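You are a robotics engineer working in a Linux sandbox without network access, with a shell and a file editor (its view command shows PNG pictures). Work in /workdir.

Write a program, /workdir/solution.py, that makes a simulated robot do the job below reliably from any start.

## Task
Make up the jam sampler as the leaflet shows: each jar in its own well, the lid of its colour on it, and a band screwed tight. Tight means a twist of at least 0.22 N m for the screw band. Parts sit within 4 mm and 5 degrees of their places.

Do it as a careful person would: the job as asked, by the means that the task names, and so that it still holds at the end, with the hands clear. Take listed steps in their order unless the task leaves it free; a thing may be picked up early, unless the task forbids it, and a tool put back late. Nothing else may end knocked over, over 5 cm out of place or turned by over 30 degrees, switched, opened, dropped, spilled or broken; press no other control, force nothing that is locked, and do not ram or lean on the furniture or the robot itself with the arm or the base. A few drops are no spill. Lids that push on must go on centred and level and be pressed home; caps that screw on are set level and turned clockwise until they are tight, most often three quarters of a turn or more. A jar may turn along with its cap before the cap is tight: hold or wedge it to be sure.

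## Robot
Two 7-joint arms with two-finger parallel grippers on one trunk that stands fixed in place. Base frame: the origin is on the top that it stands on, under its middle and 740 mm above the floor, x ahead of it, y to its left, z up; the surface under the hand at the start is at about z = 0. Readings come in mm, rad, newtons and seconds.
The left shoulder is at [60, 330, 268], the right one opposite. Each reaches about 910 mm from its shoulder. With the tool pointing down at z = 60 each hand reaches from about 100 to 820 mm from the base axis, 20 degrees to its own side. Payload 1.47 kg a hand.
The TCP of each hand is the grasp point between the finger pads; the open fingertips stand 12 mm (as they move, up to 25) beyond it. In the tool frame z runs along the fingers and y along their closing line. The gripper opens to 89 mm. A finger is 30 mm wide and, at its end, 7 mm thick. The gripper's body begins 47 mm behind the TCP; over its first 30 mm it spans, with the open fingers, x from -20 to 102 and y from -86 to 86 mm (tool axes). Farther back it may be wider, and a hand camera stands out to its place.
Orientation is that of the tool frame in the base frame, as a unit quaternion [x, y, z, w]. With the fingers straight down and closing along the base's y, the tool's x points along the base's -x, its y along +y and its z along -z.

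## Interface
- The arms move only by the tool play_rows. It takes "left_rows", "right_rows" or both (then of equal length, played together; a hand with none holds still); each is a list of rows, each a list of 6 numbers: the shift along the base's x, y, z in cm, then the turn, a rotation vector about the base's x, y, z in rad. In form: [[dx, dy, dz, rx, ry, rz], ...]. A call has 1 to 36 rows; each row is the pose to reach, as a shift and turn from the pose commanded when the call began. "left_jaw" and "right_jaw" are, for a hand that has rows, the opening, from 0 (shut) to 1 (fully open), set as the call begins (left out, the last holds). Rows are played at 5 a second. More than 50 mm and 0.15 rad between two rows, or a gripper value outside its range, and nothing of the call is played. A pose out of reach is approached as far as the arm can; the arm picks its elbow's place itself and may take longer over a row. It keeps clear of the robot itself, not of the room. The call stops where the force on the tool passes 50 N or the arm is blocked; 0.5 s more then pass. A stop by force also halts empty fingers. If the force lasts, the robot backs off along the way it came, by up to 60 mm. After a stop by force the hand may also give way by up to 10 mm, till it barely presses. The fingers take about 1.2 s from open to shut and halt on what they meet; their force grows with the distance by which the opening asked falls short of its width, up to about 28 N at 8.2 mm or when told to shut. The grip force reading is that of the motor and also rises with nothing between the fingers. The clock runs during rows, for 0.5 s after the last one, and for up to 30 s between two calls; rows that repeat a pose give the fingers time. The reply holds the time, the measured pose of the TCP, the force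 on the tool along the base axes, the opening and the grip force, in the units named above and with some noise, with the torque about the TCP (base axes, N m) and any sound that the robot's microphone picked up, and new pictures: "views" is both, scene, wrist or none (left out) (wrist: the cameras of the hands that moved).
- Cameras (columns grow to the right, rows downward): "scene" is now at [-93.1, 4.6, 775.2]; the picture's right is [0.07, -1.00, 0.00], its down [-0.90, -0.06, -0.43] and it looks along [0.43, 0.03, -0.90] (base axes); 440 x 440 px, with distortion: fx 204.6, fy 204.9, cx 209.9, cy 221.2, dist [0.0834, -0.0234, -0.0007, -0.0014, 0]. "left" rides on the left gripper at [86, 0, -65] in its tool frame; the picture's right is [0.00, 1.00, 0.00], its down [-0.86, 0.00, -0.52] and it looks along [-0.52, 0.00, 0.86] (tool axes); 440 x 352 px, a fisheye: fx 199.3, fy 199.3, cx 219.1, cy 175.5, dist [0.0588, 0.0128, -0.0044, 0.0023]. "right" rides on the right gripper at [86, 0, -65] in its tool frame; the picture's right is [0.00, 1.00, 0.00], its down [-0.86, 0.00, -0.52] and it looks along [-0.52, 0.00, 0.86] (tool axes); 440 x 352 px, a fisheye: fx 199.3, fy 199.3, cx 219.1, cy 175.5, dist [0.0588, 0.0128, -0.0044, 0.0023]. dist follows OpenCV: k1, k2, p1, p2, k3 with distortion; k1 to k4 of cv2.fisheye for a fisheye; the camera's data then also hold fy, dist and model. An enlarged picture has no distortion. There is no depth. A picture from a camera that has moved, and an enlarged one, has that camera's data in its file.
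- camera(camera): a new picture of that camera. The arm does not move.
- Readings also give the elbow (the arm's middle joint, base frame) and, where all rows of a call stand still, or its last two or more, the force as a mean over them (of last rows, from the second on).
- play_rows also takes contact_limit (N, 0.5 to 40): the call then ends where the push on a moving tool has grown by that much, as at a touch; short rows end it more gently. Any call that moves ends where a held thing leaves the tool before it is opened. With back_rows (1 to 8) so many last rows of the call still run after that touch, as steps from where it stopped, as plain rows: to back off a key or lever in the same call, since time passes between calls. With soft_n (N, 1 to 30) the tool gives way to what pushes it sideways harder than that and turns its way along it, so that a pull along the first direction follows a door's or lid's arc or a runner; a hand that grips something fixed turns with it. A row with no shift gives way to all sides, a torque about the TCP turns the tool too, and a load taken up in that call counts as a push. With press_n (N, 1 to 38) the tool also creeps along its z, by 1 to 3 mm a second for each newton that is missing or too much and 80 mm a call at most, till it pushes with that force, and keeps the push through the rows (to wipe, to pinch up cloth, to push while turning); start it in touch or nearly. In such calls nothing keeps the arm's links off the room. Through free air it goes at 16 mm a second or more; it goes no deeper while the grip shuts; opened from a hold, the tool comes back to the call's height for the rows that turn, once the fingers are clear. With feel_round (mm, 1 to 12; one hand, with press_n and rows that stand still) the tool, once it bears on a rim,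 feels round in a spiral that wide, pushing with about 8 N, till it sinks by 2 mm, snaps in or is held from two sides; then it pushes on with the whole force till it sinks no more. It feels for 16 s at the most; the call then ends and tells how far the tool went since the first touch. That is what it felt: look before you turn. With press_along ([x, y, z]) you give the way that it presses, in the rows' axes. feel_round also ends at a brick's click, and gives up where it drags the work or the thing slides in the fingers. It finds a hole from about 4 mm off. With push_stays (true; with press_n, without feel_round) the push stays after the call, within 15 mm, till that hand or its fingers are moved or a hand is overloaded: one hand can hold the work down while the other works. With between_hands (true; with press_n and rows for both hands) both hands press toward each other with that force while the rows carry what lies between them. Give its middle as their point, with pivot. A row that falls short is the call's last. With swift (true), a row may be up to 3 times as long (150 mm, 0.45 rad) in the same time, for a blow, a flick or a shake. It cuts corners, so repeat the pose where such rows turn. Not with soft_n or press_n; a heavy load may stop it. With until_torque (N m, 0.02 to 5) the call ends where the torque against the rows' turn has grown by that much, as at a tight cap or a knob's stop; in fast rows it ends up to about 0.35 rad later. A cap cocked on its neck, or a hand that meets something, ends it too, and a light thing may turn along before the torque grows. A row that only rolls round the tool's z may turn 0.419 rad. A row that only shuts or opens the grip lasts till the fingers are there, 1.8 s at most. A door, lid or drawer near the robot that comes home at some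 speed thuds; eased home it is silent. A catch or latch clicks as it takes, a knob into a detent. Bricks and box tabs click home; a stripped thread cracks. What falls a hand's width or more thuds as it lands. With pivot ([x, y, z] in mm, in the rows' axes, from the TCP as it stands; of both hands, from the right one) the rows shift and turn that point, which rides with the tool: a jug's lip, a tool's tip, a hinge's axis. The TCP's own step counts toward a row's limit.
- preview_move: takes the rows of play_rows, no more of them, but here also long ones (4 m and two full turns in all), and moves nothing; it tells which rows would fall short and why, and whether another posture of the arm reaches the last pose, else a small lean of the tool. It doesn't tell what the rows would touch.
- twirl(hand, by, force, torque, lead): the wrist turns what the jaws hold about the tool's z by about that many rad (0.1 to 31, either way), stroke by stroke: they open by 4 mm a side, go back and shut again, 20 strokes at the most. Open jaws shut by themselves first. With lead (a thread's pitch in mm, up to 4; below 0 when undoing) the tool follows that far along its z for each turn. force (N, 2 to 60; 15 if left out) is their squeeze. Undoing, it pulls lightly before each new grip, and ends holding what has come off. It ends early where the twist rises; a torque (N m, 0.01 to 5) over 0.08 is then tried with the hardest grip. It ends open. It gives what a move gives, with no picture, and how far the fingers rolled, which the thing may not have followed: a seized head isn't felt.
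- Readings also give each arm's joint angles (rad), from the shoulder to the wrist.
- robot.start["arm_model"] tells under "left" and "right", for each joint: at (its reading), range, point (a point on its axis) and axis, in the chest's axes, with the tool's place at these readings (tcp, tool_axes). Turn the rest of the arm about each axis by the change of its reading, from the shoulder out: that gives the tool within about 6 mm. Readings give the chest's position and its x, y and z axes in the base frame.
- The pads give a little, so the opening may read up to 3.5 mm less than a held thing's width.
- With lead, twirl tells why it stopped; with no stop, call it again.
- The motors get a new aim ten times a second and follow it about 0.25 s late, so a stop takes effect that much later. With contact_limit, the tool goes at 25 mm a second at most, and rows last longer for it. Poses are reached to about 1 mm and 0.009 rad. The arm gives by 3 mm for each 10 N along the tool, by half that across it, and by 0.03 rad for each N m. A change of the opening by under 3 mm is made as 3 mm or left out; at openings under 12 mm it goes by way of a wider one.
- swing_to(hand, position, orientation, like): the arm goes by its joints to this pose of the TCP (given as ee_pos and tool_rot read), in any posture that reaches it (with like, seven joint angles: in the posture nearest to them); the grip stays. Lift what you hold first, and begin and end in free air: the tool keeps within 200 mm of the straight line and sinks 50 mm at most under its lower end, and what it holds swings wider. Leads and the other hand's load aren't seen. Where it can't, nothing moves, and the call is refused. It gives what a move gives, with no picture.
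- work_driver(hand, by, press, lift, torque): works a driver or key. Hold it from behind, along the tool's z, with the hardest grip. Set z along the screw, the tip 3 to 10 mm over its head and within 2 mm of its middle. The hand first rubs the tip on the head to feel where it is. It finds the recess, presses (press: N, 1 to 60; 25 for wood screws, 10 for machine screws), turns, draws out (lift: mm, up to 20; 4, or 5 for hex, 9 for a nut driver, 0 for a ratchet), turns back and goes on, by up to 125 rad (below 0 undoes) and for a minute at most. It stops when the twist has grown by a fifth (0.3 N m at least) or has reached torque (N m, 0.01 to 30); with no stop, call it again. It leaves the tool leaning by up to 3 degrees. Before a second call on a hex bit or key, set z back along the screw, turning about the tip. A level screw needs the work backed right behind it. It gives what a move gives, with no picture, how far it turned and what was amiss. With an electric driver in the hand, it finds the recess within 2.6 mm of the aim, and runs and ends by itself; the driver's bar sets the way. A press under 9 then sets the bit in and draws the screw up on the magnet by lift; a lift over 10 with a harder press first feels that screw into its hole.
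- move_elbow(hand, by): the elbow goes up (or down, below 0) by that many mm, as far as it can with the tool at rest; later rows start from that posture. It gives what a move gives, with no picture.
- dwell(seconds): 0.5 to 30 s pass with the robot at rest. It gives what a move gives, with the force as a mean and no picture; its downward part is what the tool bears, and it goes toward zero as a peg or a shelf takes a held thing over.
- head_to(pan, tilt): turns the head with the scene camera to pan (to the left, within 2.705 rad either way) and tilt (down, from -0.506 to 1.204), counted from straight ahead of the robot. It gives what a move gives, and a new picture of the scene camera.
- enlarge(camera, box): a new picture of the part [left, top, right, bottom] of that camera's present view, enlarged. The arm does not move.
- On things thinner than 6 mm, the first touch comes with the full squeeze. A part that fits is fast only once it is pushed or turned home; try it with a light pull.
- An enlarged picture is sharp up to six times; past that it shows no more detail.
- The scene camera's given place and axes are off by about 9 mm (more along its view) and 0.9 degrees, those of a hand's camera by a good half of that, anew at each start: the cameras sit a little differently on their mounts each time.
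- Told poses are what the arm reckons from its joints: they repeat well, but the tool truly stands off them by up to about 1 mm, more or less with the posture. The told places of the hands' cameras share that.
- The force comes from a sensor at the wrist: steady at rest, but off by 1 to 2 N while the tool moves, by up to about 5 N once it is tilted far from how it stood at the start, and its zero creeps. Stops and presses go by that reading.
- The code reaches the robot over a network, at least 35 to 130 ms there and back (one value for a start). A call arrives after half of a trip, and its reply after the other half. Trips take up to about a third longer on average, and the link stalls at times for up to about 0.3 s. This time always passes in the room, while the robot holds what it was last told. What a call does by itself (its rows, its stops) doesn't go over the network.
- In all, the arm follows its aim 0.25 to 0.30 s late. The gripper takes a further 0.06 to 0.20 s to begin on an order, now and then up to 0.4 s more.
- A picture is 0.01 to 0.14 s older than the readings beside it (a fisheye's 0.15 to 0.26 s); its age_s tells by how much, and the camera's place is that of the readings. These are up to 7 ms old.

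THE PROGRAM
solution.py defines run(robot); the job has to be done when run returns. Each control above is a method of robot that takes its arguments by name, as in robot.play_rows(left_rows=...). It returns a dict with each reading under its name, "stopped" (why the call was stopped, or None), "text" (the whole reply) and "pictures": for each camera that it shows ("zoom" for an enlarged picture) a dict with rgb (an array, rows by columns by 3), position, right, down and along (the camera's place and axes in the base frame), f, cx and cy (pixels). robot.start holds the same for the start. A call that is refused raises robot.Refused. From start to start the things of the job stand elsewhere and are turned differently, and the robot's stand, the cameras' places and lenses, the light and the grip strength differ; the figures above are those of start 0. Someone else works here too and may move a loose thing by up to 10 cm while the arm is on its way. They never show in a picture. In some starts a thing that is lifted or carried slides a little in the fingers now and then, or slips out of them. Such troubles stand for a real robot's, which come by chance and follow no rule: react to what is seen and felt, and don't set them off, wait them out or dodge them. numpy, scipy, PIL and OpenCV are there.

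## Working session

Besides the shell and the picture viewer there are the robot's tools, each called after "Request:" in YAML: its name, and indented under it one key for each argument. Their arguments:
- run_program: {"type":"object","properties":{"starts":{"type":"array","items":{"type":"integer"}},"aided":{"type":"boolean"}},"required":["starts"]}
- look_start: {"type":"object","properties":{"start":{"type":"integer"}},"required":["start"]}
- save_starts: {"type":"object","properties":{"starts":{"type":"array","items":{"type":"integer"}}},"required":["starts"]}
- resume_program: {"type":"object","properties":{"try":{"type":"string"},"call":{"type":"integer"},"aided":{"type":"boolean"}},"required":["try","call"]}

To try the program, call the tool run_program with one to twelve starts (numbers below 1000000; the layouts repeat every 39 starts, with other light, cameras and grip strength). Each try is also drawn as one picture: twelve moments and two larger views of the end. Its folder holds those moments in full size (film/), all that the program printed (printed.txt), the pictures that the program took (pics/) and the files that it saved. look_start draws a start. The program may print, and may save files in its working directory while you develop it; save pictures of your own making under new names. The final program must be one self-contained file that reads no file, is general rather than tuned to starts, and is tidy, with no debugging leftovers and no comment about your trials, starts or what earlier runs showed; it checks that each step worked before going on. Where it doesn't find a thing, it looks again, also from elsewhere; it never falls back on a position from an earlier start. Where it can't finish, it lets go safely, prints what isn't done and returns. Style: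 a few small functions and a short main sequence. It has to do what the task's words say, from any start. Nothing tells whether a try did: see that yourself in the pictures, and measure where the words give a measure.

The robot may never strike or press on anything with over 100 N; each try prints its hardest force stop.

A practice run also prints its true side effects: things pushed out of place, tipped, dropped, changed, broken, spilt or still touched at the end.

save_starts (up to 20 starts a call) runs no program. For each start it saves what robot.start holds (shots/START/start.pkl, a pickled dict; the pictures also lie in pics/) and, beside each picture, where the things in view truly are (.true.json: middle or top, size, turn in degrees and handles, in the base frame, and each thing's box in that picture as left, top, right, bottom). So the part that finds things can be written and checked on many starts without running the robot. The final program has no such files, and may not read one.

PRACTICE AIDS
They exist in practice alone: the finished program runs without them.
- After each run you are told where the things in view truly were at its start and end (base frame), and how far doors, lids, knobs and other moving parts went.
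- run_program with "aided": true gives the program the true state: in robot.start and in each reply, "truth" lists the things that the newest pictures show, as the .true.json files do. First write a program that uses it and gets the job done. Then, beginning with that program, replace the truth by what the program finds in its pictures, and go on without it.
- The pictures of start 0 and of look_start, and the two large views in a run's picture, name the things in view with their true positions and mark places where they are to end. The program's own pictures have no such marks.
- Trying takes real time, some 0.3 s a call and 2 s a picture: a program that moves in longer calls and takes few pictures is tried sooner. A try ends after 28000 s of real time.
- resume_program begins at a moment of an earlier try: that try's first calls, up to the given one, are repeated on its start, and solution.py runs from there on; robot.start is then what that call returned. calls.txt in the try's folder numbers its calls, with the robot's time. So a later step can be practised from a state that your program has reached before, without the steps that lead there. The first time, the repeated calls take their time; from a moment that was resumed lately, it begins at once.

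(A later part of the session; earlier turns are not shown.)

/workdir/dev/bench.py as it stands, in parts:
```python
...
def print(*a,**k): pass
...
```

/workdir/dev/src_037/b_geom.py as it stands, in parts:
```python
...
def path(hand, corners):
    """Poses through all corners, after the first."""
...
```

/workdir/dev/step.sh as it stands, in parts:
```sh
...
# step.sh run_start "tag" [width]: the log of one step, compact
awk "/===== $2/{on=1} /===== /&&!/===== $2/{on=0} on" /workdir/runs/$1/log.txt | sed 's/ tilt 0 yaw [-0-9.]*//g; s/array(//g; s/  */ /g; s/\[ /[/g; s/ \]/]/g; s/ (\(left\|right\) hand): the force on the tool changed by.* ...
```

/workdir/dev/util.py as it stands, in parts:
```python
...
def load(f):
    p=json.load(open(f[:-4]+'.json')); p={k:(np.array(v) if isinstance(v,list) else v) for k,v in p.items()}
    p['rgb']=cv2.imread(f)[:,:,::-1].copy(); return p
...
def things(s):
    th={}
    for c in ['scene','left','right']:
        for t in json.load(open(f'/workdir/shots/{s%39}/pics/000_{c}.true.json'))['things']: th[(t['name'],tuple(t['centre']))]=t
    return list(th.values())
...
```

```bash
cd /workdir; sed -n 216,258p runs/038_start4/log.txt | cut -c1-200; echo; sed -n 45,100p runs/038_start33/log.txt | cut -c1-170
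```

```text
DROP ('lid', 'red') True [ 270.7 -401.   178.   -49.8   -0.2]
  #253 t458 r n1 [ 270.8 -401.3  177.9] -50/-0.2 F [ 0.1 -0.4  0. ] Tz 0.03 w 80.4 q [-0.2 -0.9 -0.1  2.9 -0.1  1.2  0.6] right_jaw=0.90 
HEARD thud
  #254 t460 r n1 [ 270.8 -401.3  177.8] -50/-0.2 F [ 0.1 -0.3  0. ] Tz 0.03 w 0.0 q [-0.2 -0.9 -0.1  2.9 -0.1  1.2  0.6] right_jaw=0.00 
  #255 t462 r n1 [ 270.8 -401.3  177.8] -50/-0.2 F [ 0.1 -0.4  0.2] Tz 0.03 w 66.0 q [-0.2 -0.9 -0.1  2.9 -0.1  1.2  0.6] right_jaw=0.74 
  #256 t464 r n5 [ 270.6 -400.9  239.9] -50/-0.0 F [-0.2 -0.3  0. ] Tz 0.03 w 88.7 q [-0.2 -0.9 -0.1  2.7 -0.1  1.4  0.6] right_jaw=1.00 
  #259 t468 r n14 [ 324.2 -189.1  262.6] 30/-0.2 F [ 0.1 -0.4  0.1] Tz 0.03 w 88.7 q [ 0.4 -0.6  0.1  2.5  0.   1.3 -0.1]  
locate jar red [322.4 -59.5  82. ] 0.88 [17.3 -0.2 -0. ] [-0.  0.] 0.81 T[-1.6  0.7  0. ] tilt 0 yaw 105.0
locate jar green [ 335.3 -317.1   82. ] 1.00 [ 4.7 -0.8 -0. ] [-0. -0.] 0.95 T[ 0. -0.  0.] tilt 0 yaw -25.0
follow [-9.4  0.2  6.3] [339.6 -59.7  82. ] [ 340. -318.   82.]
===== lid red
plan right [ 283.4 -399.1   44.1 -100.    15. ]
  #266 t476 r n23 [ 283.6 -399.4  121.8] -100/14.9 F [0.1 0.  0.2] Tz 0.07 w 66.0 q [-0.4 -0.7 -0.1  2.9  0.2  1.   1.1] right_jaw=0.74 
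locate lid red [ 283.4 -399.3   24. ] 0.25 [-3.7 -8.8 -0. ] [-0.  0.] 0.53 T[ -0.7  13.1 -17. ] tilt 9 yaw -177.0
locate lid red [ 283.4 -399.3   24. ] 1.00 [ -6.1  -1.5 -11.5] [-2.3 -0.4] 0.54 T[ 1.7  5.8 -5.5] tilt 9 yaw -177.0
locate lid red [ 283.4 -399.3   24. ] 0.01 T[ -4.4   4.3 -17. ] tilt 9 yaw -177.0
  #269 t480 r n6 [ 283.4 -399.3  240.4] -100/14.9 F [ 0.  -0.2  0.4] Tz 0.06 w 88.7 q [-0.4 -0.8 -0.1  2.7  0.2  1.4  1.2] right_jaw=1.00 
===== lid red
plan right [ 461.3 -134.2   21.   -30.     0. ]
  #272 t485 r n17 [ 461.7 -134.3  121.4] -30/0.1 F [-0.2 -0.3  0.3] Tz 0.02 w 66.0 q [ 0.1  0.1  0.3  2.3 -0.   0.8  1. ] right_jaw=0.74 
locate lid red [ 461.3 -134.2    4. ] 0.00 T[-182.3 -260.8    3. ] tilt 9 yaw -177.0
locate lid red [ 461.3 -134.2    4. ] 0.00 T[-182.3 -260.8    3. ] tilt 9 yaw -177.0
locate lid red [ 461.3 -134.2    4. ] 0.03 T[-182.3 -260.8    3. ] tilt 9 yaw -177.0
  #275 t488 r n6 [ 461.2 -134.   240.5] -30/0.1 F [-0.2 -0.3  0.2] Tz 0.02 w 88.7 q [ 0.1 -0.1  0.3  2.1  0.   1.1  1. ] right_jaw=1.00 
===== lid red
  #278 t494 r n23 [ 186.4 -709.5  319.4] -71/0.2 F [ 0.1 -0.4  0.5] Tz 0.03 w 88.7 q [-0.6 -0.3 -0.6  2.1 -0.2  1.4  0.2]  
  #279 t496 l n4 [201.6 704.  319.8] 70/0.1 F [-0.5  0.1 -0.6] Tz 0.0 w 88.4 q [-0.7 -0.3 -0.4  2.1 -0.1  1.4  0.1] left_jaw=1.00 
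  #281 t498 l n10 [340.2 504.7 320.2] 32/-0.0 F [-0.5  0.1 -0.7] Tz -0.01 w 88.4 q [-0.5 -0.5 -0.1  2.3 -0.   1.4  0. ] left_jaw=1.00 
  #283 t501 l n10 [537.1 381.6 320.4] 6/-0.2 F [-0.3  0.  -0.7] Tz 0.0 w 88.4 q [-0.2 -0.   0.1  1.8  0.   1.4 -0. ] left_jaw=1.00 
  #285 t504 l n10 [482.9 103.4 320. ] -28/0.2 F [-0.2  0.2 -0.7] Tz 0.0 w 88.4 q [ 0.1  0.   0.4  1.8 -0.   1.4  0. ] left_jaw=1.00 
  #287 t507 l n11 [218.7  87.6 319.7] -57/0.2 F [ 0.1  0.  -0.8] Tz 0.0 w 88.4 q [ 0.4 -0.7  0.4  2.3  0.3  1.5 -0.3] left_jaw=1.00 
  #290 t514 l n24 [186.3 709.5 320.5] 72/-0.3 F [-0.3 -0.1 -0.6] Tz 0.0 w 88.4 q [-0.7 -0.3 -0.5  2.1 -0.2  1.4  0.1]  
  #291 t516 r n4 [ 202.2 -704.4  320.1] -69/-0.3 F [-0.1 -0.4  0.1] Tz 0.02 w 88.7 q [-0.6 -0.3 -0.5  2.1 -0.2  1.4  0.1] right_jaw=1.00 
  #293 t519 r n10 [ 339.9 -504.8  320.3] -32/0.3 F [ 0.1 -0.4  0.2] Tz 0.03 w 88.7 q [-0.3 -0.5 -0.2  2.2 -0.1  1.4  0.1] right_jaw=1.00 
  #295 t521 r n10 [ 537.1 -381.5  319.5] -6/0.1 F [ 0.  -0.2  0.2] Tz 0.02 w 88.7 q [-0.1  0.  -0.   1.8  0.   1.4  0. ] right_jaw=1.00 
  #297 t524 r n10 [ 482.4 -102.9  320.1] 28/-0.2 F [ 0.  -0.4  0.3] Tz 0.02 w 88.7 q [ 0.2 -0.   0.3  1.8  0.   1.4  0. ] right_jaw=1.00 
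  #299 t527 r n11 [219.7 -87.8 320.1] 57/0.1 F [ 0.  -0.5  0.2] Tz 0.03 w 88.7 q [ 0.5 -0.7  0.3  2.3  0.2  1.5 -0.2] right_jaw=1.00 
plan left [826.1 280.2  25.4 150.   28. ]
  #302 t536 r n24 [ 185.8 -709.7  319.8] -71/-0.3 F [-0.1 -0.4  0.3] Tz 0.02 w 88.7 q [-0.5 -0.3 -0.6  2.1 -0.2  1.4  0.2]  
  #304 t543 l n33 [794.5 280.2 170.6] 151/27.1 F [-3.7  0.3  0. ] Tz 0.14 w 65.6 q [-0.3  0.7  0.4  1.4 -0.   0.7  2.6] left_jaw=0.74 row 29 (left hand): the force on the tool passed its limit at 75 N
  #306 t550 l n32 [185.8 709.7 319.9] 71/-0.0 F [-0.7  0.4 -0.5] Tz -0.01 w 65.6 q [-0.6 -0.3 -0.5  2.1 -0.2  1.4  0.1]  
  #308 t557 l n33 [794.4 280.3 170.6] 151/27.1 F [-2.6  0.2  0.1] Tz 0.11 w 65.6 q [-0.3  0.7  0.4  1.4 -0.   0.7  2.6] left_jaw=0.74 row 29 (left hand): the force on the tool passed its limit at 94 N
plan left [ 826.1  279.7   25.4 -160.    28. ]

DROP ('jar', 'red') True [315.1 -88.1 178.   70.2   0.2]
  #63 t117 r n1 [315.6 -87.6 178.2] 70/0.1 F [0.  0.  0.1] Tz 0.0 w 80.0 q [ 0.8 -0.3 -0.   2.5 -0.   1.  -0.5] right_jaw=0.90 
  #64 t119 r n1 [315.6 -87.6 178.1] 70/0.1 F [-0.1 -0.1  0.2] Tz -0.01 w 0.0 q [ 0.8 -0.3 -0.   2.5 -0.   1.  -0.5] right_jaw=0.00 
  #65 t121 r n1 [315.6 -87.6 178. ] 70/0.1 F [-0.2 -0.1  0.1] Tz 0.0 w 73.6 q [ 0.8 -0.3 -0.   2.5 -0.   1.  -0.5] right_jaw=0.83 
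  #66 t123 r n5 [315.6 -87.6 240.1] 70/0.1 F [ 0.1 -0.1  0.2] Tz 0.0 w 88.8 q [ 0.8 -0.4 -0.   2.4 -0.   1.1 -0.5] right_jaw=1.00 
  #69 t125 r n6 [240.9 -99.8 263. ] 50/-0.2 F [0.  0.2 0. ] Tz 0.0 w 88.8 q [ 0.8 -0.6  0.1  2.5  0.1  1.3 -0. ]  
well [ 1.8 -0.8 -0. ] 0.75
well [ 1.6 -1.9 -0. ] 0.94
follow [-1.3  1.  -0. ] [ 366.1 -133.9   28. ] [111.3 -93.2  28. ]
===== jar red
  #76 t134 r n23 [ 185.6 -709.3  319.5] -72/0.2 F [-0.4  0.   0.1] Tz 0.0 w 88.8 q [-0.2 -0.5 -0.9  2.  -0.3  1.4  0.3]  
  #77 t135 l n5 [140.  758.2 319.7] 79/0.2 F [0.2 0.  0.2] Tz 0.0 w 88.8 q [-0.9 -0.2 -0.4  1.9 -0.1  1.4  0.1] left_jaw=1.00 
  #79 t138 l n10 [329.8 574.3 320.5] 42/-0.3 F [ 0.  -0.1  0.2] Tz 0.0 w 88.8 q [-0.6 -0.4 -0.1  2.2 -0.   1.4  0.1] left_jaw=1.00 
  #81 t141 l n10 [554.8 475.5 319.7] 16/0.0 F [ 0.1 -0.1  0.2] Tz 0.01 w 88.8 q [-0.4  0.1  0.1  1.6 -0.   1.4  0. ] left_jaw=1.00 
  #83 t144 l n11 [549.5 171.3 320.5] -18/0.2 F [0.2 0.  0.2] Tz 0.0 w 88.8 q [-0.   0.1  0.3  1.6 -0.   1.4  0. ] left_jaw=1.00 
  #85 t147 l n11 [283.2  94.  320. ] -47/-0.1 F [0.1 0.  0.2] Tz 0.01 w 88.8 q [ 0.2 -0.6  0.5  2.3  0.2  1.4 -0.3] left_jaw=1.00 
  #88 t157 l n22 [186.7 709.5 320.3] 71/0.1 F [-0.1 -0.2  0.2] Tz 0.01 w 88.8 q [-0.7 -0.3 -0.4  2.1 -0.1  1.4  0.1]  
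  #89 t159 r n5 [ 139.7 -757.5  320.8] -80/-0.3 F [-0.1  0.   0. ] Tz 0.0 w 88.8 q [-0.2 -0.3 -1.   1.9 -0.3  1.4  0.3] right_jaw=1.00 
  #91 t161 r n10 [ 330.8 -574.8  319.6] -42/0.4 F [-0.2 -0.5  0.1] Tz 0.0 w 88.8 q [ 0.1 -0.5 -0.6  2.1 -0.3  1.4  0.3] right_jaw=1.00 
  #93 t164 r n10 [ 554.4 -475.7  319.8] -17/-0.1 F [ 0.  -0.1 -0.3] Tz 0.0 w 88.8 q [ 0.3  0.1 -0.6  1.6  0.1  1.4 -0.1] right_jaw=1.00 
  #95 t167 r n11 [ 548.8 -171.1  320.3] 18/-0.5 F [ 0.  -0.1 -0.3] Tz 0.0 w 88.8 q [ 0.6  0.1 -0.3  1.6  0.   1.4 -0. ] right_jaw=1.00 
  #97 t170 r n11 [283.6 -94.5 320.1] 47/0.5 F [ 0.1 -0.1 -0.2] Tz 0.0 w 88.8 q [ 0.9 -0.5 -0.   2.3 -0.   1.4  0. ] right_jaw=1.00 
plan right [ 298.1 -694.8   58.   -30.     0. ]
  #100 t181 r n25 [ 298.1 -694.   129.6] -30/0.1 F [ 0.  -0.2 -0.3] Tz 0.0 w 73.6 q [ 0.7 -0.2 -1.7  2.3 -0.3  0.8 -0.3] right_jaw=0.83 
locate jar red [ 298.1 -694.8   70. ] 0.00 T[ 17.9 605.8  28. ] tilt 0 yaw -108.0
locate jar red [ 298.1 -694.8   70. ] 0.00 T[ 17.9 605.8  28. ] tilt 0 yaw -108.0
  #103 t184 r n6 [ 297.6 -693.8  239.8] -30/-0.1 F [ 0.5 -0.2 -0.3] Tz 0.0 w 88.8 q [ 0.3 -0.3 -1.1  2.1 -0.3  1.2 -0.2] right_jaw=1.00 
===== jar red
plan right [ 357.1 -752.9   38.  -220.     0. ]
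  #106 t192 r n31 [ 357.3 -752.7  122.1] 140/-0.1 F [-0.2  0.  -0.5] Tz 0.0 w 73.6 q [ 0.1  0.6 -1.2  2.   0.7  1.   2.4] right_jaw=0.83 
toppled [-9.  16.7  0. ] [ 0.8 -0.6  0. ] 0.34
  #109 t196 r n6 [ 357.2 -753.   240.3] 140/-0.0 F [ 0.4 -0.1  0. ] Tz -0.01 w 88.8 q [ 0.2  0.5 -1.4  1.8  0.5  1.3  2.5] right_jaw=1.00 
===== jar red
  #111 t198 r n0 [ 357.4 -753.2  240. ] 140/0.0 F [ 0.   0.2 -0.1] Tz -0.01 w 88.8 q [-0.2  0.2 -0.8  1.8  0.2  1.2  2.8] hand=right by=200 
  #113 t203 r n23 [ 186.7 -710.1  320.2] -72/-0.0 F [ 0.4  0.2 -0.2] Tz -0.01 w 88.8 q [-0.3 -0.4 -0.8  2.  -0.3  1.4  0.3]  
  #114 t205 l n4 [201.3 704.  319.8] 69/-0.2 F [-0.4 -0.1  0.3] Tz 0.01 w 88.8 q [-0.7 -0.3 -0.4  2.1 -0.1  1.4  0.1] left_jaw=1.00 
  #116 t208 l n10 [339.8 504.3 320. ] 32/0.0 F [-0.2  0.   0.4] Tz 0.01 w 88.8 q [-0.5 -0.5 -0.1  2.3 -0.   1.4  0. ] left_jaw=1.00 
  #118 t210 l n10 [537.7 382.2 319.9] 6/-0.1 F [-0.2 -0.1  0.4] Tz 0.01 w 88.8 q [-0.2  0.   0.1  1.8  0.   1.4  0. ] left_jaw=1.00 
  #120 t213 l n10 [482.4 103.6 320.1] -28/-0.0 F [-0.2 -0.2  0.4] Tz 0.01 w 88.8 q [ 0.1 -0.   0.4  1.8 -0.   1.4 -0. ] left_jaw=1.00 
  #122 t216 l n11 [219.   87.1 319.6] -57/0.3 F [-0.2 -0.3  0.3] Tz 0.0 w 88.8 q [ 0.4 -0.7  0.4  2.3  0.3  1.5 -0.3] left_jaw=1.00 
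  #125 t226 l n24 [186.1 710.2 320.6] 72/0.1 F [-0.3 -0.2  0.4] Tz 0.01 w 88.8 q [-0.7 -0.3 -0.5  2.  -0.1  1.4  0.1]  
  #126 t227 r n4 [ 201.8 -703.5  319.2] -69/0.1 F [ 0.   0.3 -0.4] Tz 0.0 w 88.8 q [-0.3 -0.4 -0.8  2.  -0.3  1.4  0.3] right_jaw=1.00 
  #128 t230 r n10 [ 340.4 -505.   320.7] -32/-0.2 F [-0.1  0.3 -0.2] Tz -0.01 w 88.8 q [ 0.  -0.6 -0.4  2.2 -0.2  1.4  0.2] right_jaw=1.00 
  #130 t233 r n10 [ 537.1 -381.4  319.5] -6/-0.1 F [-0.2  0.1 -0.5] Tz -0.01 w 88.8 q [ 0.2  0.  -0.3  1.8  0.   1.4 -0. ] right_jaw=1.00 
  #132 t235 r n10 [ 483.  -103.3  319.6] 28/0.1 F [-0.3  0.3 -0.3] Tz -0.01 w 88.8 q [ 0.5  0.  -0.   1.8 -0.   1.4  0. ] right_jaw=1.00 
  #134 t238 r n11 [218.9 -87.9 320.4] 57/-0.1 F [ 0.1  0.4 -0.2] Tz 0.0 w 88.8 q [ 0.8 -0.7  0.1  2.3  0.1  1.4 -0.1] right_jaw=1.00 
plan left [784.7 221.8  42.4 -60.  -28. ]
  #137 t249 r n24 [ 185.6 -709.4  320.2] -71/-0.0 F [-0.2  0.3 -0.3] Tz 0.01 w 88.8 q [-0.2 -0.5 -0.9  2.  -0.4  1.4  0.3]  
  #139 t258 l n36 [784.9 220.9 320.2] -60/-28.2 F [-0.2 -0.5 -0.8] Tz 0.1 w 74.0 q [-0.2  0.9  0.5  0.6 -0.   1.4 -0.9] left_jaw=0.83 
  #140 t260 l n8 [791.8 224.4 246.1] -60/-31.0 F [-2.9  0.1  5.3] Tz 0.06 w 72.0 q [-0.3  0.8  0.5  1.1  0.1  0.9 -1.1] left_jaw=0.83 row 6 (left hand): the force on the 
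  #142 t268 l n36 [184.9 709.4 326.6] 72/0.1 F [-0.3 -0.3  0.4] Tz 0.02 w 74.0 q [-1.2 -0.3 -0.   2.  -0.   1.4  0. ]  
  #143 t270 l n3 [186.4 709.5 319.9] 72/0.1 F [-0.1 -0.3  0.4] Tz 0.02 w 74.0 q [-1.2 -0.3 -0.   2.1 -0.   1.4  0. ]  
  #144 t271 l n0 [186.  709.6 319.8] 72/0.1 F [-0.4  0.   0.7] Tz 0.02 w 74.0 q [-0.5 -0.3 -0.6  2.1 -0.2  1.4  0.2] hand=left position=[186.12894495810747, 709.593847742
  #146 t280 l n36 [784.9 222.2 321.6] -60/-28.1 F [-0.5 -0.3  0.2] Tz 0.09 w 74.0 q [ 0.   0.9  0.   0.6  0.4  1.4 -1. ] left_jaw=0.83 
  #147 t282 l n8 [792.1 222.2 245.1] -60/-31.1 F [-2.6  0.1  5.1] Tz -0.04 w 73.6 q [-0.   0.7  0.1  1.1  0.4  1.  -1.2] left_jaw=0.83 row 6 (left hand): the force on the
plan left [785.1 221.1  41.1 -60.  -15. ]
```

View /workdir/runs/038_start4/film.png

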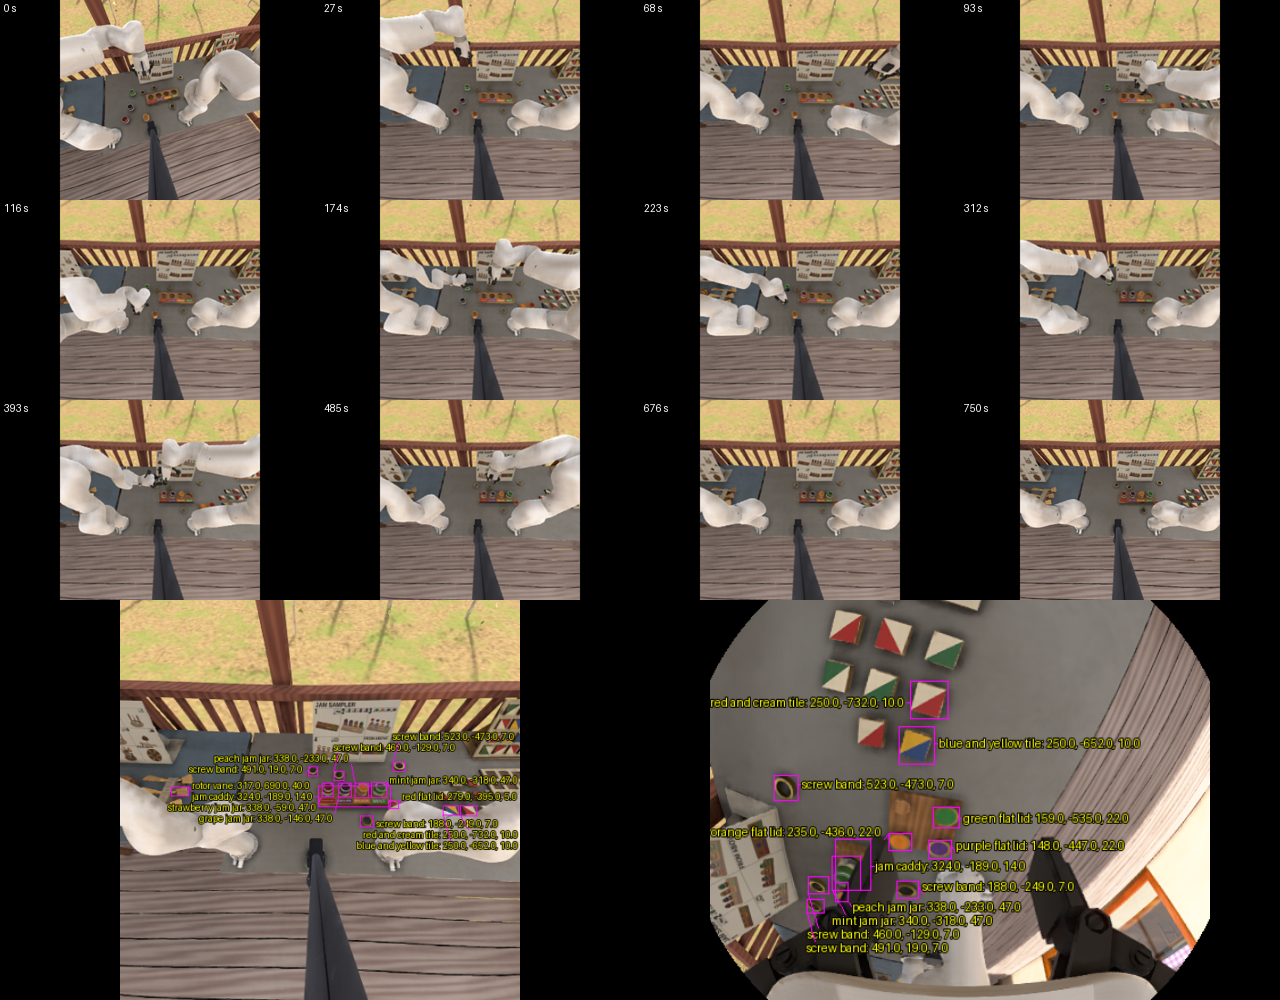

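```bash
cd /workdir; cat dev/env.py dev/lay.py dev/pics.py dev/ed.py | head -90; python3 - <<'E'
import pickle,numpy as np
L=pickle.load(open('dev/layouts.pkl','rb'))
print(type(L),len(L))
k=list(L)[0] if isinstance(L,dict) else 0
print([ (x['name'],x['centre']) for x in L[k]][:30] if isinstance(L[k],list) else L[k])
E
```

```text
import sys,time,glob,pickle,json; sys.path.insert(0,'/workdir/dev')
from util import things,load,save
exec(''.join(open(f).read() for f in sorted(glob.glob('/workdir/dev/src/*.py')))+open('/workdir/dev/dbg.py').read())
del print
def rd(f):
    L=[]
    with open(f if f.endswith('pkl') else f'/workdir/runs/{f}/log.pkl','rb') as g:
        while True:
            try: p=pickle.load(g)
            except EOFError: return L
            p['rgb']=cv2.imdecode(np.frombuffer(p.pop('png'),np.uint8),1)[:,:,::-1].copy(); L.append(p)
def montage(f,ims,cols):
    h=max(i.shape[0] for i in ims); w=max(i.shape[1] for i in ims); rows=-(-len(ims)//cols)
    M=np.zeros((rows*h,cols*w,3),np.uint8)
    for k,i in enumerate(ims):
        if i.ndim==2: i=np.dstack([i]*3)
        M[k//cols*h:k//cols*h+i.shape[0],k%cols*w:k%cols*w+i.shape[1]]=np.clip(i,0,255)
    save(f,M)
from util import *
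def layout(s):
    T=things(s); return T
if __name__=='__main__':
  for s in range(39):
    T=things(s); c=[t for t in T if t['name']=='jam caddy'][0]; l=([t for t in T if 'leaflet' in t['name']]+[dict(centre=[9999,0,0],yaw=-90)])[0]
    a=np.radians(c['yaw']); W=np.array(c['centre'][:2])+np.array([[x*np.cos(a)-14*np.sin(a),x*np.sin(a)+14*np.cos(a)] for x in(-129,-43,43,129)])
    b=np.radians(l['yaw']); L=lambda p:((np.array(p)[...,:2]-l['centre'][:2])@np.array([[np.cos(b),-np.sin(b)],[np.sin(b),np.cos(b)]]))
    P=[t for t in T if any(k in t['name'] for k in('jar','flat lid','band'))]
    d=[np.linalg.norm(np.maximum(np.abs(L(t['centre']))-[210,96],0)) for t in P]
    i=np.argmin(d)
    print(s,len(P),'cad',c['centre'][:2],c['yaw'],'leaf',l['centre'][:2],l['yaw'],'well-base %.0f'%min(np.linalg.norm(W-[60,y],axis=1).min() for y in(330,-330)),'far %.0f'%max(np.linalg.norm(W-[60,y],axis=1).max() for y in(330,-330)),'mast %.0f'%np.linalg.norm(W,axis=1).min(),'ridge %.0f'%np.abs(L(W)[:,1]).min(),'| part-leaf %.0f'%d[i],L(P[i]['centre']).round())
exec(open('/workdir/dev/env.py').read())
# pics.py run from to [cols scale]
L=[p for p in rd(sys.argv[1]) if int(sys.argv[2])<=p['n']<=int(sys.argv[3])]; cols=int(sys.argv[4]) if len(sys.argv)>4 else 4; sc=float(sys.argv[5]) if len(sys.argv)>5 else 0.7
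ims=[]
for p in L:
    im=cv2.resize(p['rgb'],None,fx=sc,fy=sc,interpolation=cv2.INTER_AREA); cv2.putText(im,str(p['n']),(3,14),0,0.5,(0,255,255)); ims.append(im)
montage('/workdir/view/a.png',ims,min(cols,len(ims)))
def edit(f,a,b):
    f=f if f.startswith('/') else '/workdir/dev/src/'+f; s=open(f).read(); assert s.count(a)==1,(f,a,s.count(a)); open(f,'w').write(s.replace(a,b))
def between(f,a,b,new):
    f='/workdir/dev/src/'+f; s=open(f).read(); i=s.index(a); j=s.index(b,i) if b else len(s); open(f,'w').write(s[:i]+new+s[j:])
<class 'list'> 39
([323.0, 70.0, -1.571], [631.0, 49.0, -1.693])
```

```bash
cd /workdir; for s in 34 35 36; do echo "#### $s"; tac runs/038_start$s/log.txt | sed '/DROP/q' | tac | grep -v "^  #" | cut -c1-150 | head -42; done
```

```text
#### 34
DROP ('lid', 'orange') True [ 390.1 -280.4  178.    -0.    -0.2]
HEARD thud
locate lid red [385.4   1.3  84. ] 0.15 T[ -1.4 -45.3   0. ] tilt 0 yaw -40.0
locate jar green [127.4   2.7  82. ] 0.23 [  9.4 -17.1   0. ] [-0.  0.] 0.26 T[-12.8 -32.6  -0. ] tilt 0 yaw 26.0
follow [ 2.7 48.1 -0. ] None None
===== lid orange
plan right [ 447.3 -177.9   21.   -30.     0. ]
locate lid orange [ 447.3 -177.9    4. ] 0.00 T[-2.3  0.9 -0. ] tilt 180 yaw -2.0
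locate lid orange [ 447.3 -177.9    4. ] 0.00 T[-2.3  0.9 -0. ] tilt 180 yaw -2.0
locate lid orange [ 447.3 -177.9    4. ] 1.00 [-2.   0.7 -1. ] [0.2 0.2] 1.00 T[-0.4  0.1  1. ] tilt 180 yaw -2.0
gripped [ 2.2  2.7 -0. ] 0.79 T[-0.5  0.5  1. ] tilt 180 yaw -1.0
handed False T[ 0.5 -2.8  3.4] tilt 90 yaw 0.0
===== lid orange
plan right [ 445.9 -175.1   21.    90.     0. ]
locate lid orange [ 445.9 -175.1    4. ] 0.15 T[-1.9  0.1  0. ] tilt 180 yaw -1.0
locate lid orange [ 445.9 -175.1    4. ] 0.15 T[-1.9  0.1  0. ] tilt 180 yaw -1.0
locate lid orange [ 445.9 -175.1    4. ] 1.00 [-1.  -0.2 -1.4] [0.3 0.4] 1.00 T[-0.8  0.3  1.4] tilt 180 yaw -1.0
gripped [ 4.2 -4.3  0. ] 0.29 T[3.  4.5 1.4] tilt 180 yaw -1.0
===== lid orange
plan right [ 444.8 -175.3   19.6  -60.     0. ]
locate lid orange [ 444.8 -175.3    2.6] 0.01 T[7.2 0.3 1.4] tilt 180 yaw -1.0
locate lid orange [ 444.8 -175.3    2.6] 0.02 T[7.2 0.3 1.4] tilt 180 yaw -1.0
locate lid orange [ 444.8 -175.3    2.6] 1.00 [-4.9 -0.7  0.3] [0.4 0.1] 1.00 T[12.1  0.9  1.1] tilt 180 yaw -1.0
gripped [3.  1.8 0. ] 0.62 T[ 0.1 -0.9  2.1] tilt 179 yaw -3.0
===== lid orange
plan right [ 439.9 -175.9   19.9  -90.     0. ]
locate lid orange [ 439.9 -175.9    2.9] 0.00 T[-1.9 -2.1  1.1] tilt 180 yaw -4.0
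locate lid orange [ 439.9 -175.9    2.9] 0.00 T[-1.9 -2.1  1.1] tilt 180 yaw -4.0
locate lid orange [ 439.9 -175.9    2.9] 1.00 [-1.6 -1.6 -0.1] [0.1 0. ] 1.00 T[-0.3 -0.5  1.2] tilt 180 yaw -4.0
gripped [ 6.   1.7 -0. ] 0.29 T[ 1.7 -2.2  1.2] tilt 180 yaw -4.0
===== lid orange
plan right [ 438.3 -177.5   19.8  140.     0. ]
locate lid orange [ 438.3 -177.5    2.8] 0.00 T[ 7.7 -0.5  1.2] tilt 180 yaw -4.0
locate lid orange [ 438.3 -177.5    2.8] 0.00 T[ 7.7 -0.5  1.2] tilt 180 yaw -4.0
locate lid orange [ 438.3 -177.5    2.8] 1.00 [-3.1  0.1  0.1] [0.4 0.6] 1.00 T[10.8 -0.6  1.1] tilt 180 yaw -4.0
gripped [1.8 1.9 0. ] 0.75 T[-0.  -0.6  1.1] tilt 180 yaw -6.0
handed False T[ 0.8 -3.3  3.2] tilt 94 yaw -176.0
===== lid orange
plan right [ 434.8 -174.8   21.    50.     0. ]
locate lid orange [ 434.8 -174.8    4. ] 0.02 T[ 0.2 -1.2 -0. ] tilt 180 yaw -5.0
locate lid orange [ 434.8 -174.8    4. ] 0.02 T[ 0.2 -1.2 -0. ] tilt 180 yaw -5.0
locate lid orange [ 434.8 -174.8    4. ] 0.96 [ 0.7 -0.7 -1.5] [0.5 0.1] 1.00 T[-0.5 -0.5  1.5] tilt 180 yaw -5.0
#### 35
DROP ('jar', 'red') True [388.1 156.7 178.   10.1   0.1]
well [-0.9  1.5  0. ] 0.92
well [-0.8  1.4 -0. ] 0.92
follow [ 1.5 -0.4  0. ] [348.3  92.2  28. ] [90.4 97.8 28. ]
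===== jar red
plan right [444.5 156.5  38.  180.    0. ]
toppled [-1.4 -7.1  0. ] [ 1.  -0.3  0. ] 0.59
===== jar red
plan right [443.1 149.4  38.  165.    0. ]
toppled [0. 0. 0.] [ 1.  -0.3  0. ] 0.55
gripped [0. 0. 0.] 1.00 T[18.9 -1.4 13. ] tilt 90 yaw 88.0
===== jar red
plan right [443.1 149.4  38.  165.    0. ]
toppled [ 1.4 -0.9  0. ] [1. 0. 0.] 0.55
===== jar red
plan right [443.3 145.8  38.  180.    0. ]
toppled [0.6 0.9 0. ] [ 1.  -0.3  0. ] 0.60
===== jar red
plan right [444.  146.7  38.  165.    0. ]
toppled [-0.6  1.1  0. ] [1. 0. 0.] 0.55
===== jar red
plan right [443.3 147.8  38.  180.    0. ]
toppled [ 0.6 -1.1  0. ] [ 1.  -0.3  0. ] 0.60
===== jar red
plan right [444.  146.7  38.  165.    0. ]
toppled [-0.6  1.1  0. ] [1. 0. 0.] 0.56
===== jar red
plan right [443.2 150.2  38.  180.    0. ]
toppled [ 0.6 -3.1  0. ] [ 1.  -0.3  0. ] 0.60
===== jar red
plan right [443.9 147.1  38.  165.    0. ]
toppled [-0.6  1.1  0. ] [1. 0. 0.] 0.55
===== jar red
plan right [443.2 148.2  38.  180.    0. ]
toppled [ 0.6 -1.1  0. ] [ 1.  -0.3  0. ] 0.60
===== jar red
plan right [443.9 147.1  38.  165.    0. ]
toppled [-0.6  1.1  0. ] [1. 0. 0.] 0.55
Stopped: the jar could not be brought to its place. Not done: red jar in its well; purple jar in its well; orange jar in its well; green jar in its we
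#### 36
DROP ('lid', 'red') True [ 369.3 -515.2  178.   -30.2   -0.1]
HEARD thud
locate jar red [322.5 -66.9  82. ] 0.97 [16.3 -2.2 -0. ] [-0.  0.] 0.84 T[1.2 0.1 0. ] tilt 0 yaw 161.0
locate jar green [ 331.8 -324.7   82. ] 0.87 [ 1.7 -2.1  0. ] [-0. -0.] 0.98 T[ 0.5 -0.1 -0. ] tilt 0 yaw 156.0
follow [-8.8  1.5  6.3] [338.8 -69.1  82. ] [ 333.5 -326.9   82. ]
===== lid red
plan right [ 368.  -464.2   21.    80.     0. ]
locate lid red [ 368.  -464.2    4. ] 0.00 T[ 4.  -5.8 17. ] tilt 158 yaw 172.0
locate lid red [ 368.  -464.2    4. ] 0.00 T[ 4.  -5.8 17. ] tilt 158 yaw 172.0
locate lid red [ 368.  -464.2    4. ] 0.20 [ 4.4 -3.4 31.2] [ 1.2 -4. ] 0.62 T[ -0.4  -2.3 -14.2] tilt 158 yaw 172.0
===== lid red
plan right [ 372.4 -467.7   52.2  -60.     0. ]
locate lid red [ 372.4 -467.7   35.2] 0.00 T[ -0.4  -2.3 -14.2] tilt 158 yaw 172.0
locate lid red [ 372.4 -467.7   35.2] 0.00 T[ -0.4  -2.3 -14.2] tilt 158 yaw 172.0
locate lid red [ 372.4 -467.7   35.2] 0.64 [ 2.8 -4.7 -7.4] [ 6.3 -7.6] 0.73 T[-3.2  2.4 -6.7] tilt 158 yaw 172.0
===== lid red
plan right [ 375.2 -472.4   44.7   70.     0. ]
locate lid red [ 375.2 -472.4   27.7] 0.00 T[-3.2  2.4 -6.7] tilt 158 yaw 172.0
locate lid red [ 375.2 -472.4   27.7] 0.00 T[-3.2  2.4 -6.7] tilt 158 yaw 172.0
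locate lid red [ 375.2 -472.4   27.7] 0.25 [ -1.7   2.4 -14.6] [  8.9 -10.8] 0.58 T[-1.4  0.   7.9] tilt 158 yaw 172.0
===== lid red
plan right [ 369.8 -471.4   21.   -90.     0. ]
locate lid red [ 369.8 -471.4    4. ] 0.00 T[ 2.2  1.4 17. ] tilt 158 yaw 172.0
locate lid red [ 369.8 -471.4    4. ] 0.00 T[ 2.2  1.4 17. ] tilt 158 yaw 172.0
locate lid red [ 369.8 -471.4    4. ] 0.74 [ 1.2  4.7 14.7] [-2.2 -8.4] 0.75 T[ 1.  -3.3  2.3] tilt 158 yaw 172.0
===== lid red
plan right [ 371.  -466.7   35.7   90.     0. ]
locate lid red [ 371.  -466.7   18.7] 0.00 T[ 1.  -3.3  2.3] tilt 158 yaw 172.0
locate lid red [ 371.  -466.7   18.7] 0.00 T[ 1.  -3.3  2.3] tilt 158 yaw 172.0
locate lid red [ 371.  -466.7   18.7] 0.25 [ 0.9 -3.9  6.1] [ -0.8 -11.6] 0.50 T[ 0.1  0.6 -3.8] tilt 158 yaw 172.0
===== lid red
plan right [ 371.3 -472.    21.   -90.     0. ]
locate lid red [ 371.3 -472.     4. ] 0.00 T[ 0.7  2.  17. ] tilt 158 yaw 172.0
locate lid red [ 371.3 -472.     4. ] 0.00 T[ 0.7  2.  17. ] tilt 158 yaw 172.0
locate lid red [ 371.3 -472.     4. ] 0.73 [-0.7  5.4 14.7] [-4.1 -8.8] 0.77 T[ 1.4 -3.4  2.3] tilt 158 yaw 172.0
===== lid red
plan right [ 370.6 -466.6   35.7   90.     0. ]
locate lid red [ 370.6 -466.6   18.7] 0.00 T[ 1.4 -3.4  2.3] tilt 158 yaw 172.0
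locate lid red [ 370.6 -466.6   18.7] 0.00 T[ 1.4 -3.4  2.3] tilt 158 yaw 172.0
locate lid red [ 370.6 -466.6   18.7] 0.23 [ 1.2 -3.6  5.7] [ -0.9 -13.6] 0.65 T[ 0.2  0.2 -3.4] tilt 158 yaw 172.0
gripped [2.8 4.2 0. ] 0.46 T[ 1.4 -6.  -4.4] tilt 160 yaw 175.0
handed False T[-0.8  1.3 10.1] tilt 99 yaw 0.0
```

```bash
cd /workdir
python3 - <<'E'
import sys; sys.path.insert(0,'dev')
from util import *
import glob
R=[]
for s in range(39):
    T=things(s); l=[t for t in T if 'leaflet' in t['name']]
    P=np.array([t['centre'] for t in T if any(k in t['name'] for k in('jam jar','flat lid','screw band'))])
    if not l: print(s,'no leaflet',P[:,0].min(),P[:,0].max()); continue
    l=l[0]['centre']
    O=np.array([t['centre'] for t in T if not any(k in t['name'] for k in('jam ','flat lid','screw band','leaflet','lid rest'))]+[[0,9999,0]])
    R.append([l[0],l[1],P[:,0].min(),P[:,0].max(),(P[:,0]-l[0]).max(),(P[:,1]-l[1]).min(),(P[:,1]-l[1]).max(),np.abs(O[:,1]-l[1]).min()])
R=np.array(R); print('lx ly minx maxx maxx-lx miny maxy other'); print(R.min(0)); print(np.median(R,0)); print(R.max(0)); print(np.sort(R[:,3]),np.sort(R[:,0]))
E
tac runs/038_start34/log.txt | sed '/DROP/q' | tac | sed -n 14,42p | cut -c1-215
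```

```text
2 no leaflet 118.0 584.0
3 no leaflet 83.0 455.0
4 no leaflet 134.0 523.0
10 no leaflet 103.0 403.0
37 no leaflet 75.0 584.0
lx ly minx maxx maxx-lx miny maxy other
[ 569. -209.   33.  459. -188. -535.  202.  410.]
[ 627.   -33.   123.5  560.5  -57.  -368.   412.   556.5]
[  656.   210.   240.   652.    30.  -290.   503. 10140.]
[459. 463. 477. 485. 488. 496. 500. 501. 523. 527. 539. 545. 548. 549. 552. 556. 560. 561. 561. 566. 569. 571. 572. 572. 574. 576. 595. 606. 610. 610. 612. 614. 638. 652.] [569. 573. 581. 585. 586. 587. 588. 590. 605. 612. 614. 614. 618. 619. 622. 624. 627. 627. 630. 630. 631. 632. 632. 632. 643. 644. 644. 647. 647. 649. 650. 650. 652. 656.]
locate lid orange [ 447.3 -177.9    4. ] 0.00 T[-2.3  0.9 -0. ] tilt 180 yaw -2.0
locate lid orange [ 447.3 -177.9    4. ] 0.00 T[-2.3  0.9 -0. ] tilt 180 yaw -2.0
locate lid orange [ 447.3 -177.9    4. ] 1.00 [-2.   0.7 -1. ] [0.2 0.2] 1.00 T[-0.4  0.1  1. ] tilt 180 yaw -2.0
  #271 t424 r n23 [ 445.5 -176.2   19.9] -30/0.4 F [ 0.  -0.1  0.5] Tz 0.01 w 65.5 q [ 0.3  0.2  0.1  2.5 -0.   0.5  0.9] act_limit=5 
  #272 t426 r n3 [ 447.  -174.3   19.3] -30/-0.1 F [-5.6  1.2 18.1] Tz -0.36 w 66.3 q [ 0.3  0.2  0.1  2.4 -0.   0.5  0.9] press_n=18 ess_along=[0, 0, -1] 
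  #273 t429 r n6 [ 448.  -174.8   23. ] -30/-0.1 F [-3.7  0.4 17. ] Tz -0.06 w 49.1 q [ 0.3  0.2  0.1  2.4 -0.   0.5  0.9] press_n=18 ess_along=[0, 0, -1] right_jaw=0.00 
gripped [ 2.2  2.7 -0. ] 0.79 T[-0.5  0.5  1. ] tilt 180 yaw -1.0
  #277 t436 r n22 [367.5 -96.2 221.1] -90/89.8 F [ 0.9  0.1 -1.8] Tz 0.13 w 49.1 q [ 0.2 -0.  -0.3  2.7  1.5  1.6  0.5]  
handed False T[ 0.5 -2.8  3.4] tilt 90 yaw 0.0
  #279 t440 r n17 [ 445.7 -176.8  195.2] -30/0.3 F [-0.4 -0.1  0.1] Tz 0.0 w 49.1 q [ 0.3 -0.1  0.1  2.3  0.   1.   0.9]  
  #280 t448 r n36 [ 445.4 -176.6   23.6] -30/0.2 F [-0.4  0.2  0.8] Tz 0.0 w 49.1 q [ 0.3  0.2  0.1  2.5 -0.   0.5  0.9] act_limit=3.00 row 36 (right hand): the force on the tool changed by as much as was asked; the
  #281 t449 r n1 [ 445.4 -176.6   23.5] -30/0.3 F [-0.2  0.   0. ] Tz 0.0 w 65.5 q [ 0.3  0.2  0.1  2.5 -0.   0.5  0.9] right_jaw=0.74 
  #282 t451 r n7 [ 445.3 -177.3  159.9] -30/0.4 F [ 0.  -0.5  0. ] Tz 0.0 w 65.5 q [ 0.3 -0.1  0.1  2.3  0.   0.9  0.9]  
  #283 t453 r n5 [ 445.7 -176.5  239.7] -30/0.1 F [-0.1  0.  -0.2] Tz 0.0 w 88.9 q [ 0.3 -0.2  0.1  2.2  0.   1.1  0.9] right_jaw=1.00 
===== lid orange
plan right [ 445.9 -175.1   21.    90.     0. ]
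  #286 t458 r n22 [ 445.5 -175.3  122.2] 90/0.2 F [-0.3  0.3 -0.4] Tz 0.01 w 65.5 q [ 0.4 -0.  -0.   2.4 -0.   0.8 -1.2] right_jaw=0.74 
locate lid orange [ 445.9 -175.1    4. ] 0.15 T[-1.9  0.1  0. ] tilt 180 yaw -1.0
locate lid orange [ 445.9 -175.1    4. ] 0.15 T[-1.9  0.1  0. ] tilt 180 yaw -1.0
locate lid orange [ 445.9 -175.1    4. ] 1.00 [-1.  -0.2 -1.4] [0.3 0.4] 1.00 T[-0.8  0.3  1.4] tilt 180 yaw -1.0
  #289 t466 r n23 [ 445.4 -174.9   20. ] 90/-0.2 F [-0.5  0.2  0.9] Tz -0.01 w 65.5 q [ 0.4  0.2 -0.   2.5  0.   0.5 -1.2] act_limit=5 
  #290 t467 r n3 [ 447.8 -174.8   19.8] 90/-0.1 F [-4.  -1.  20.6] Tz -0.02 w 65.1 q [ 0.4  0.2 -0.   2.4  0.   0.5 -1.2] press_n=18 ess_along=[0, 0, -1] 
  #291 t471 r n6 [ 447.6 -173.7   28. ] 90/-0.2 F [-3.   0.4 15.8] Tz 0.0 w 0.0 q [ 0.4  0.2 -0.   2.4  0.   0.5 -1.2] press_n=18 ess_along=[0, 0, -1] right_jaw=0.00 
gripped [ 4.2 -4.3  0. ] 0.29 T[3.  4.5 1.4] tilt 180 yaw -1.0
  #294 t474 r n1 [ 447.2 -173.8   28.1] 90/-0.2 F [-0.2  0.2 -0.3] Tz 0.0 w 66.3 q [ 0.4  0.2 -0.   2.5  0.   0.5 -1.2] right_jaw=0.74 
  #295 t476 r n7 [ 444.7 -175.3  151.7] 90/-0.3 F [-0.2  0.3  0.2] Tz 0.0 w 66.3 q [ 0.4 -0.1  0.   2.4  0.   0.9 -1.2]  
===== lid orange
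plan right [ 444.8 -175.3   19.6  -60.     0. ]
  #297 t483 r n28 [ 444.9 -175.4  122.1] -60/0.2 F [-0.6  0.1  0. ] Tz 0.01 w 66.3 q [ 0.2 -0.   0.2  2.4  0.   0.8  1.4] right_jaw=0.74 
```

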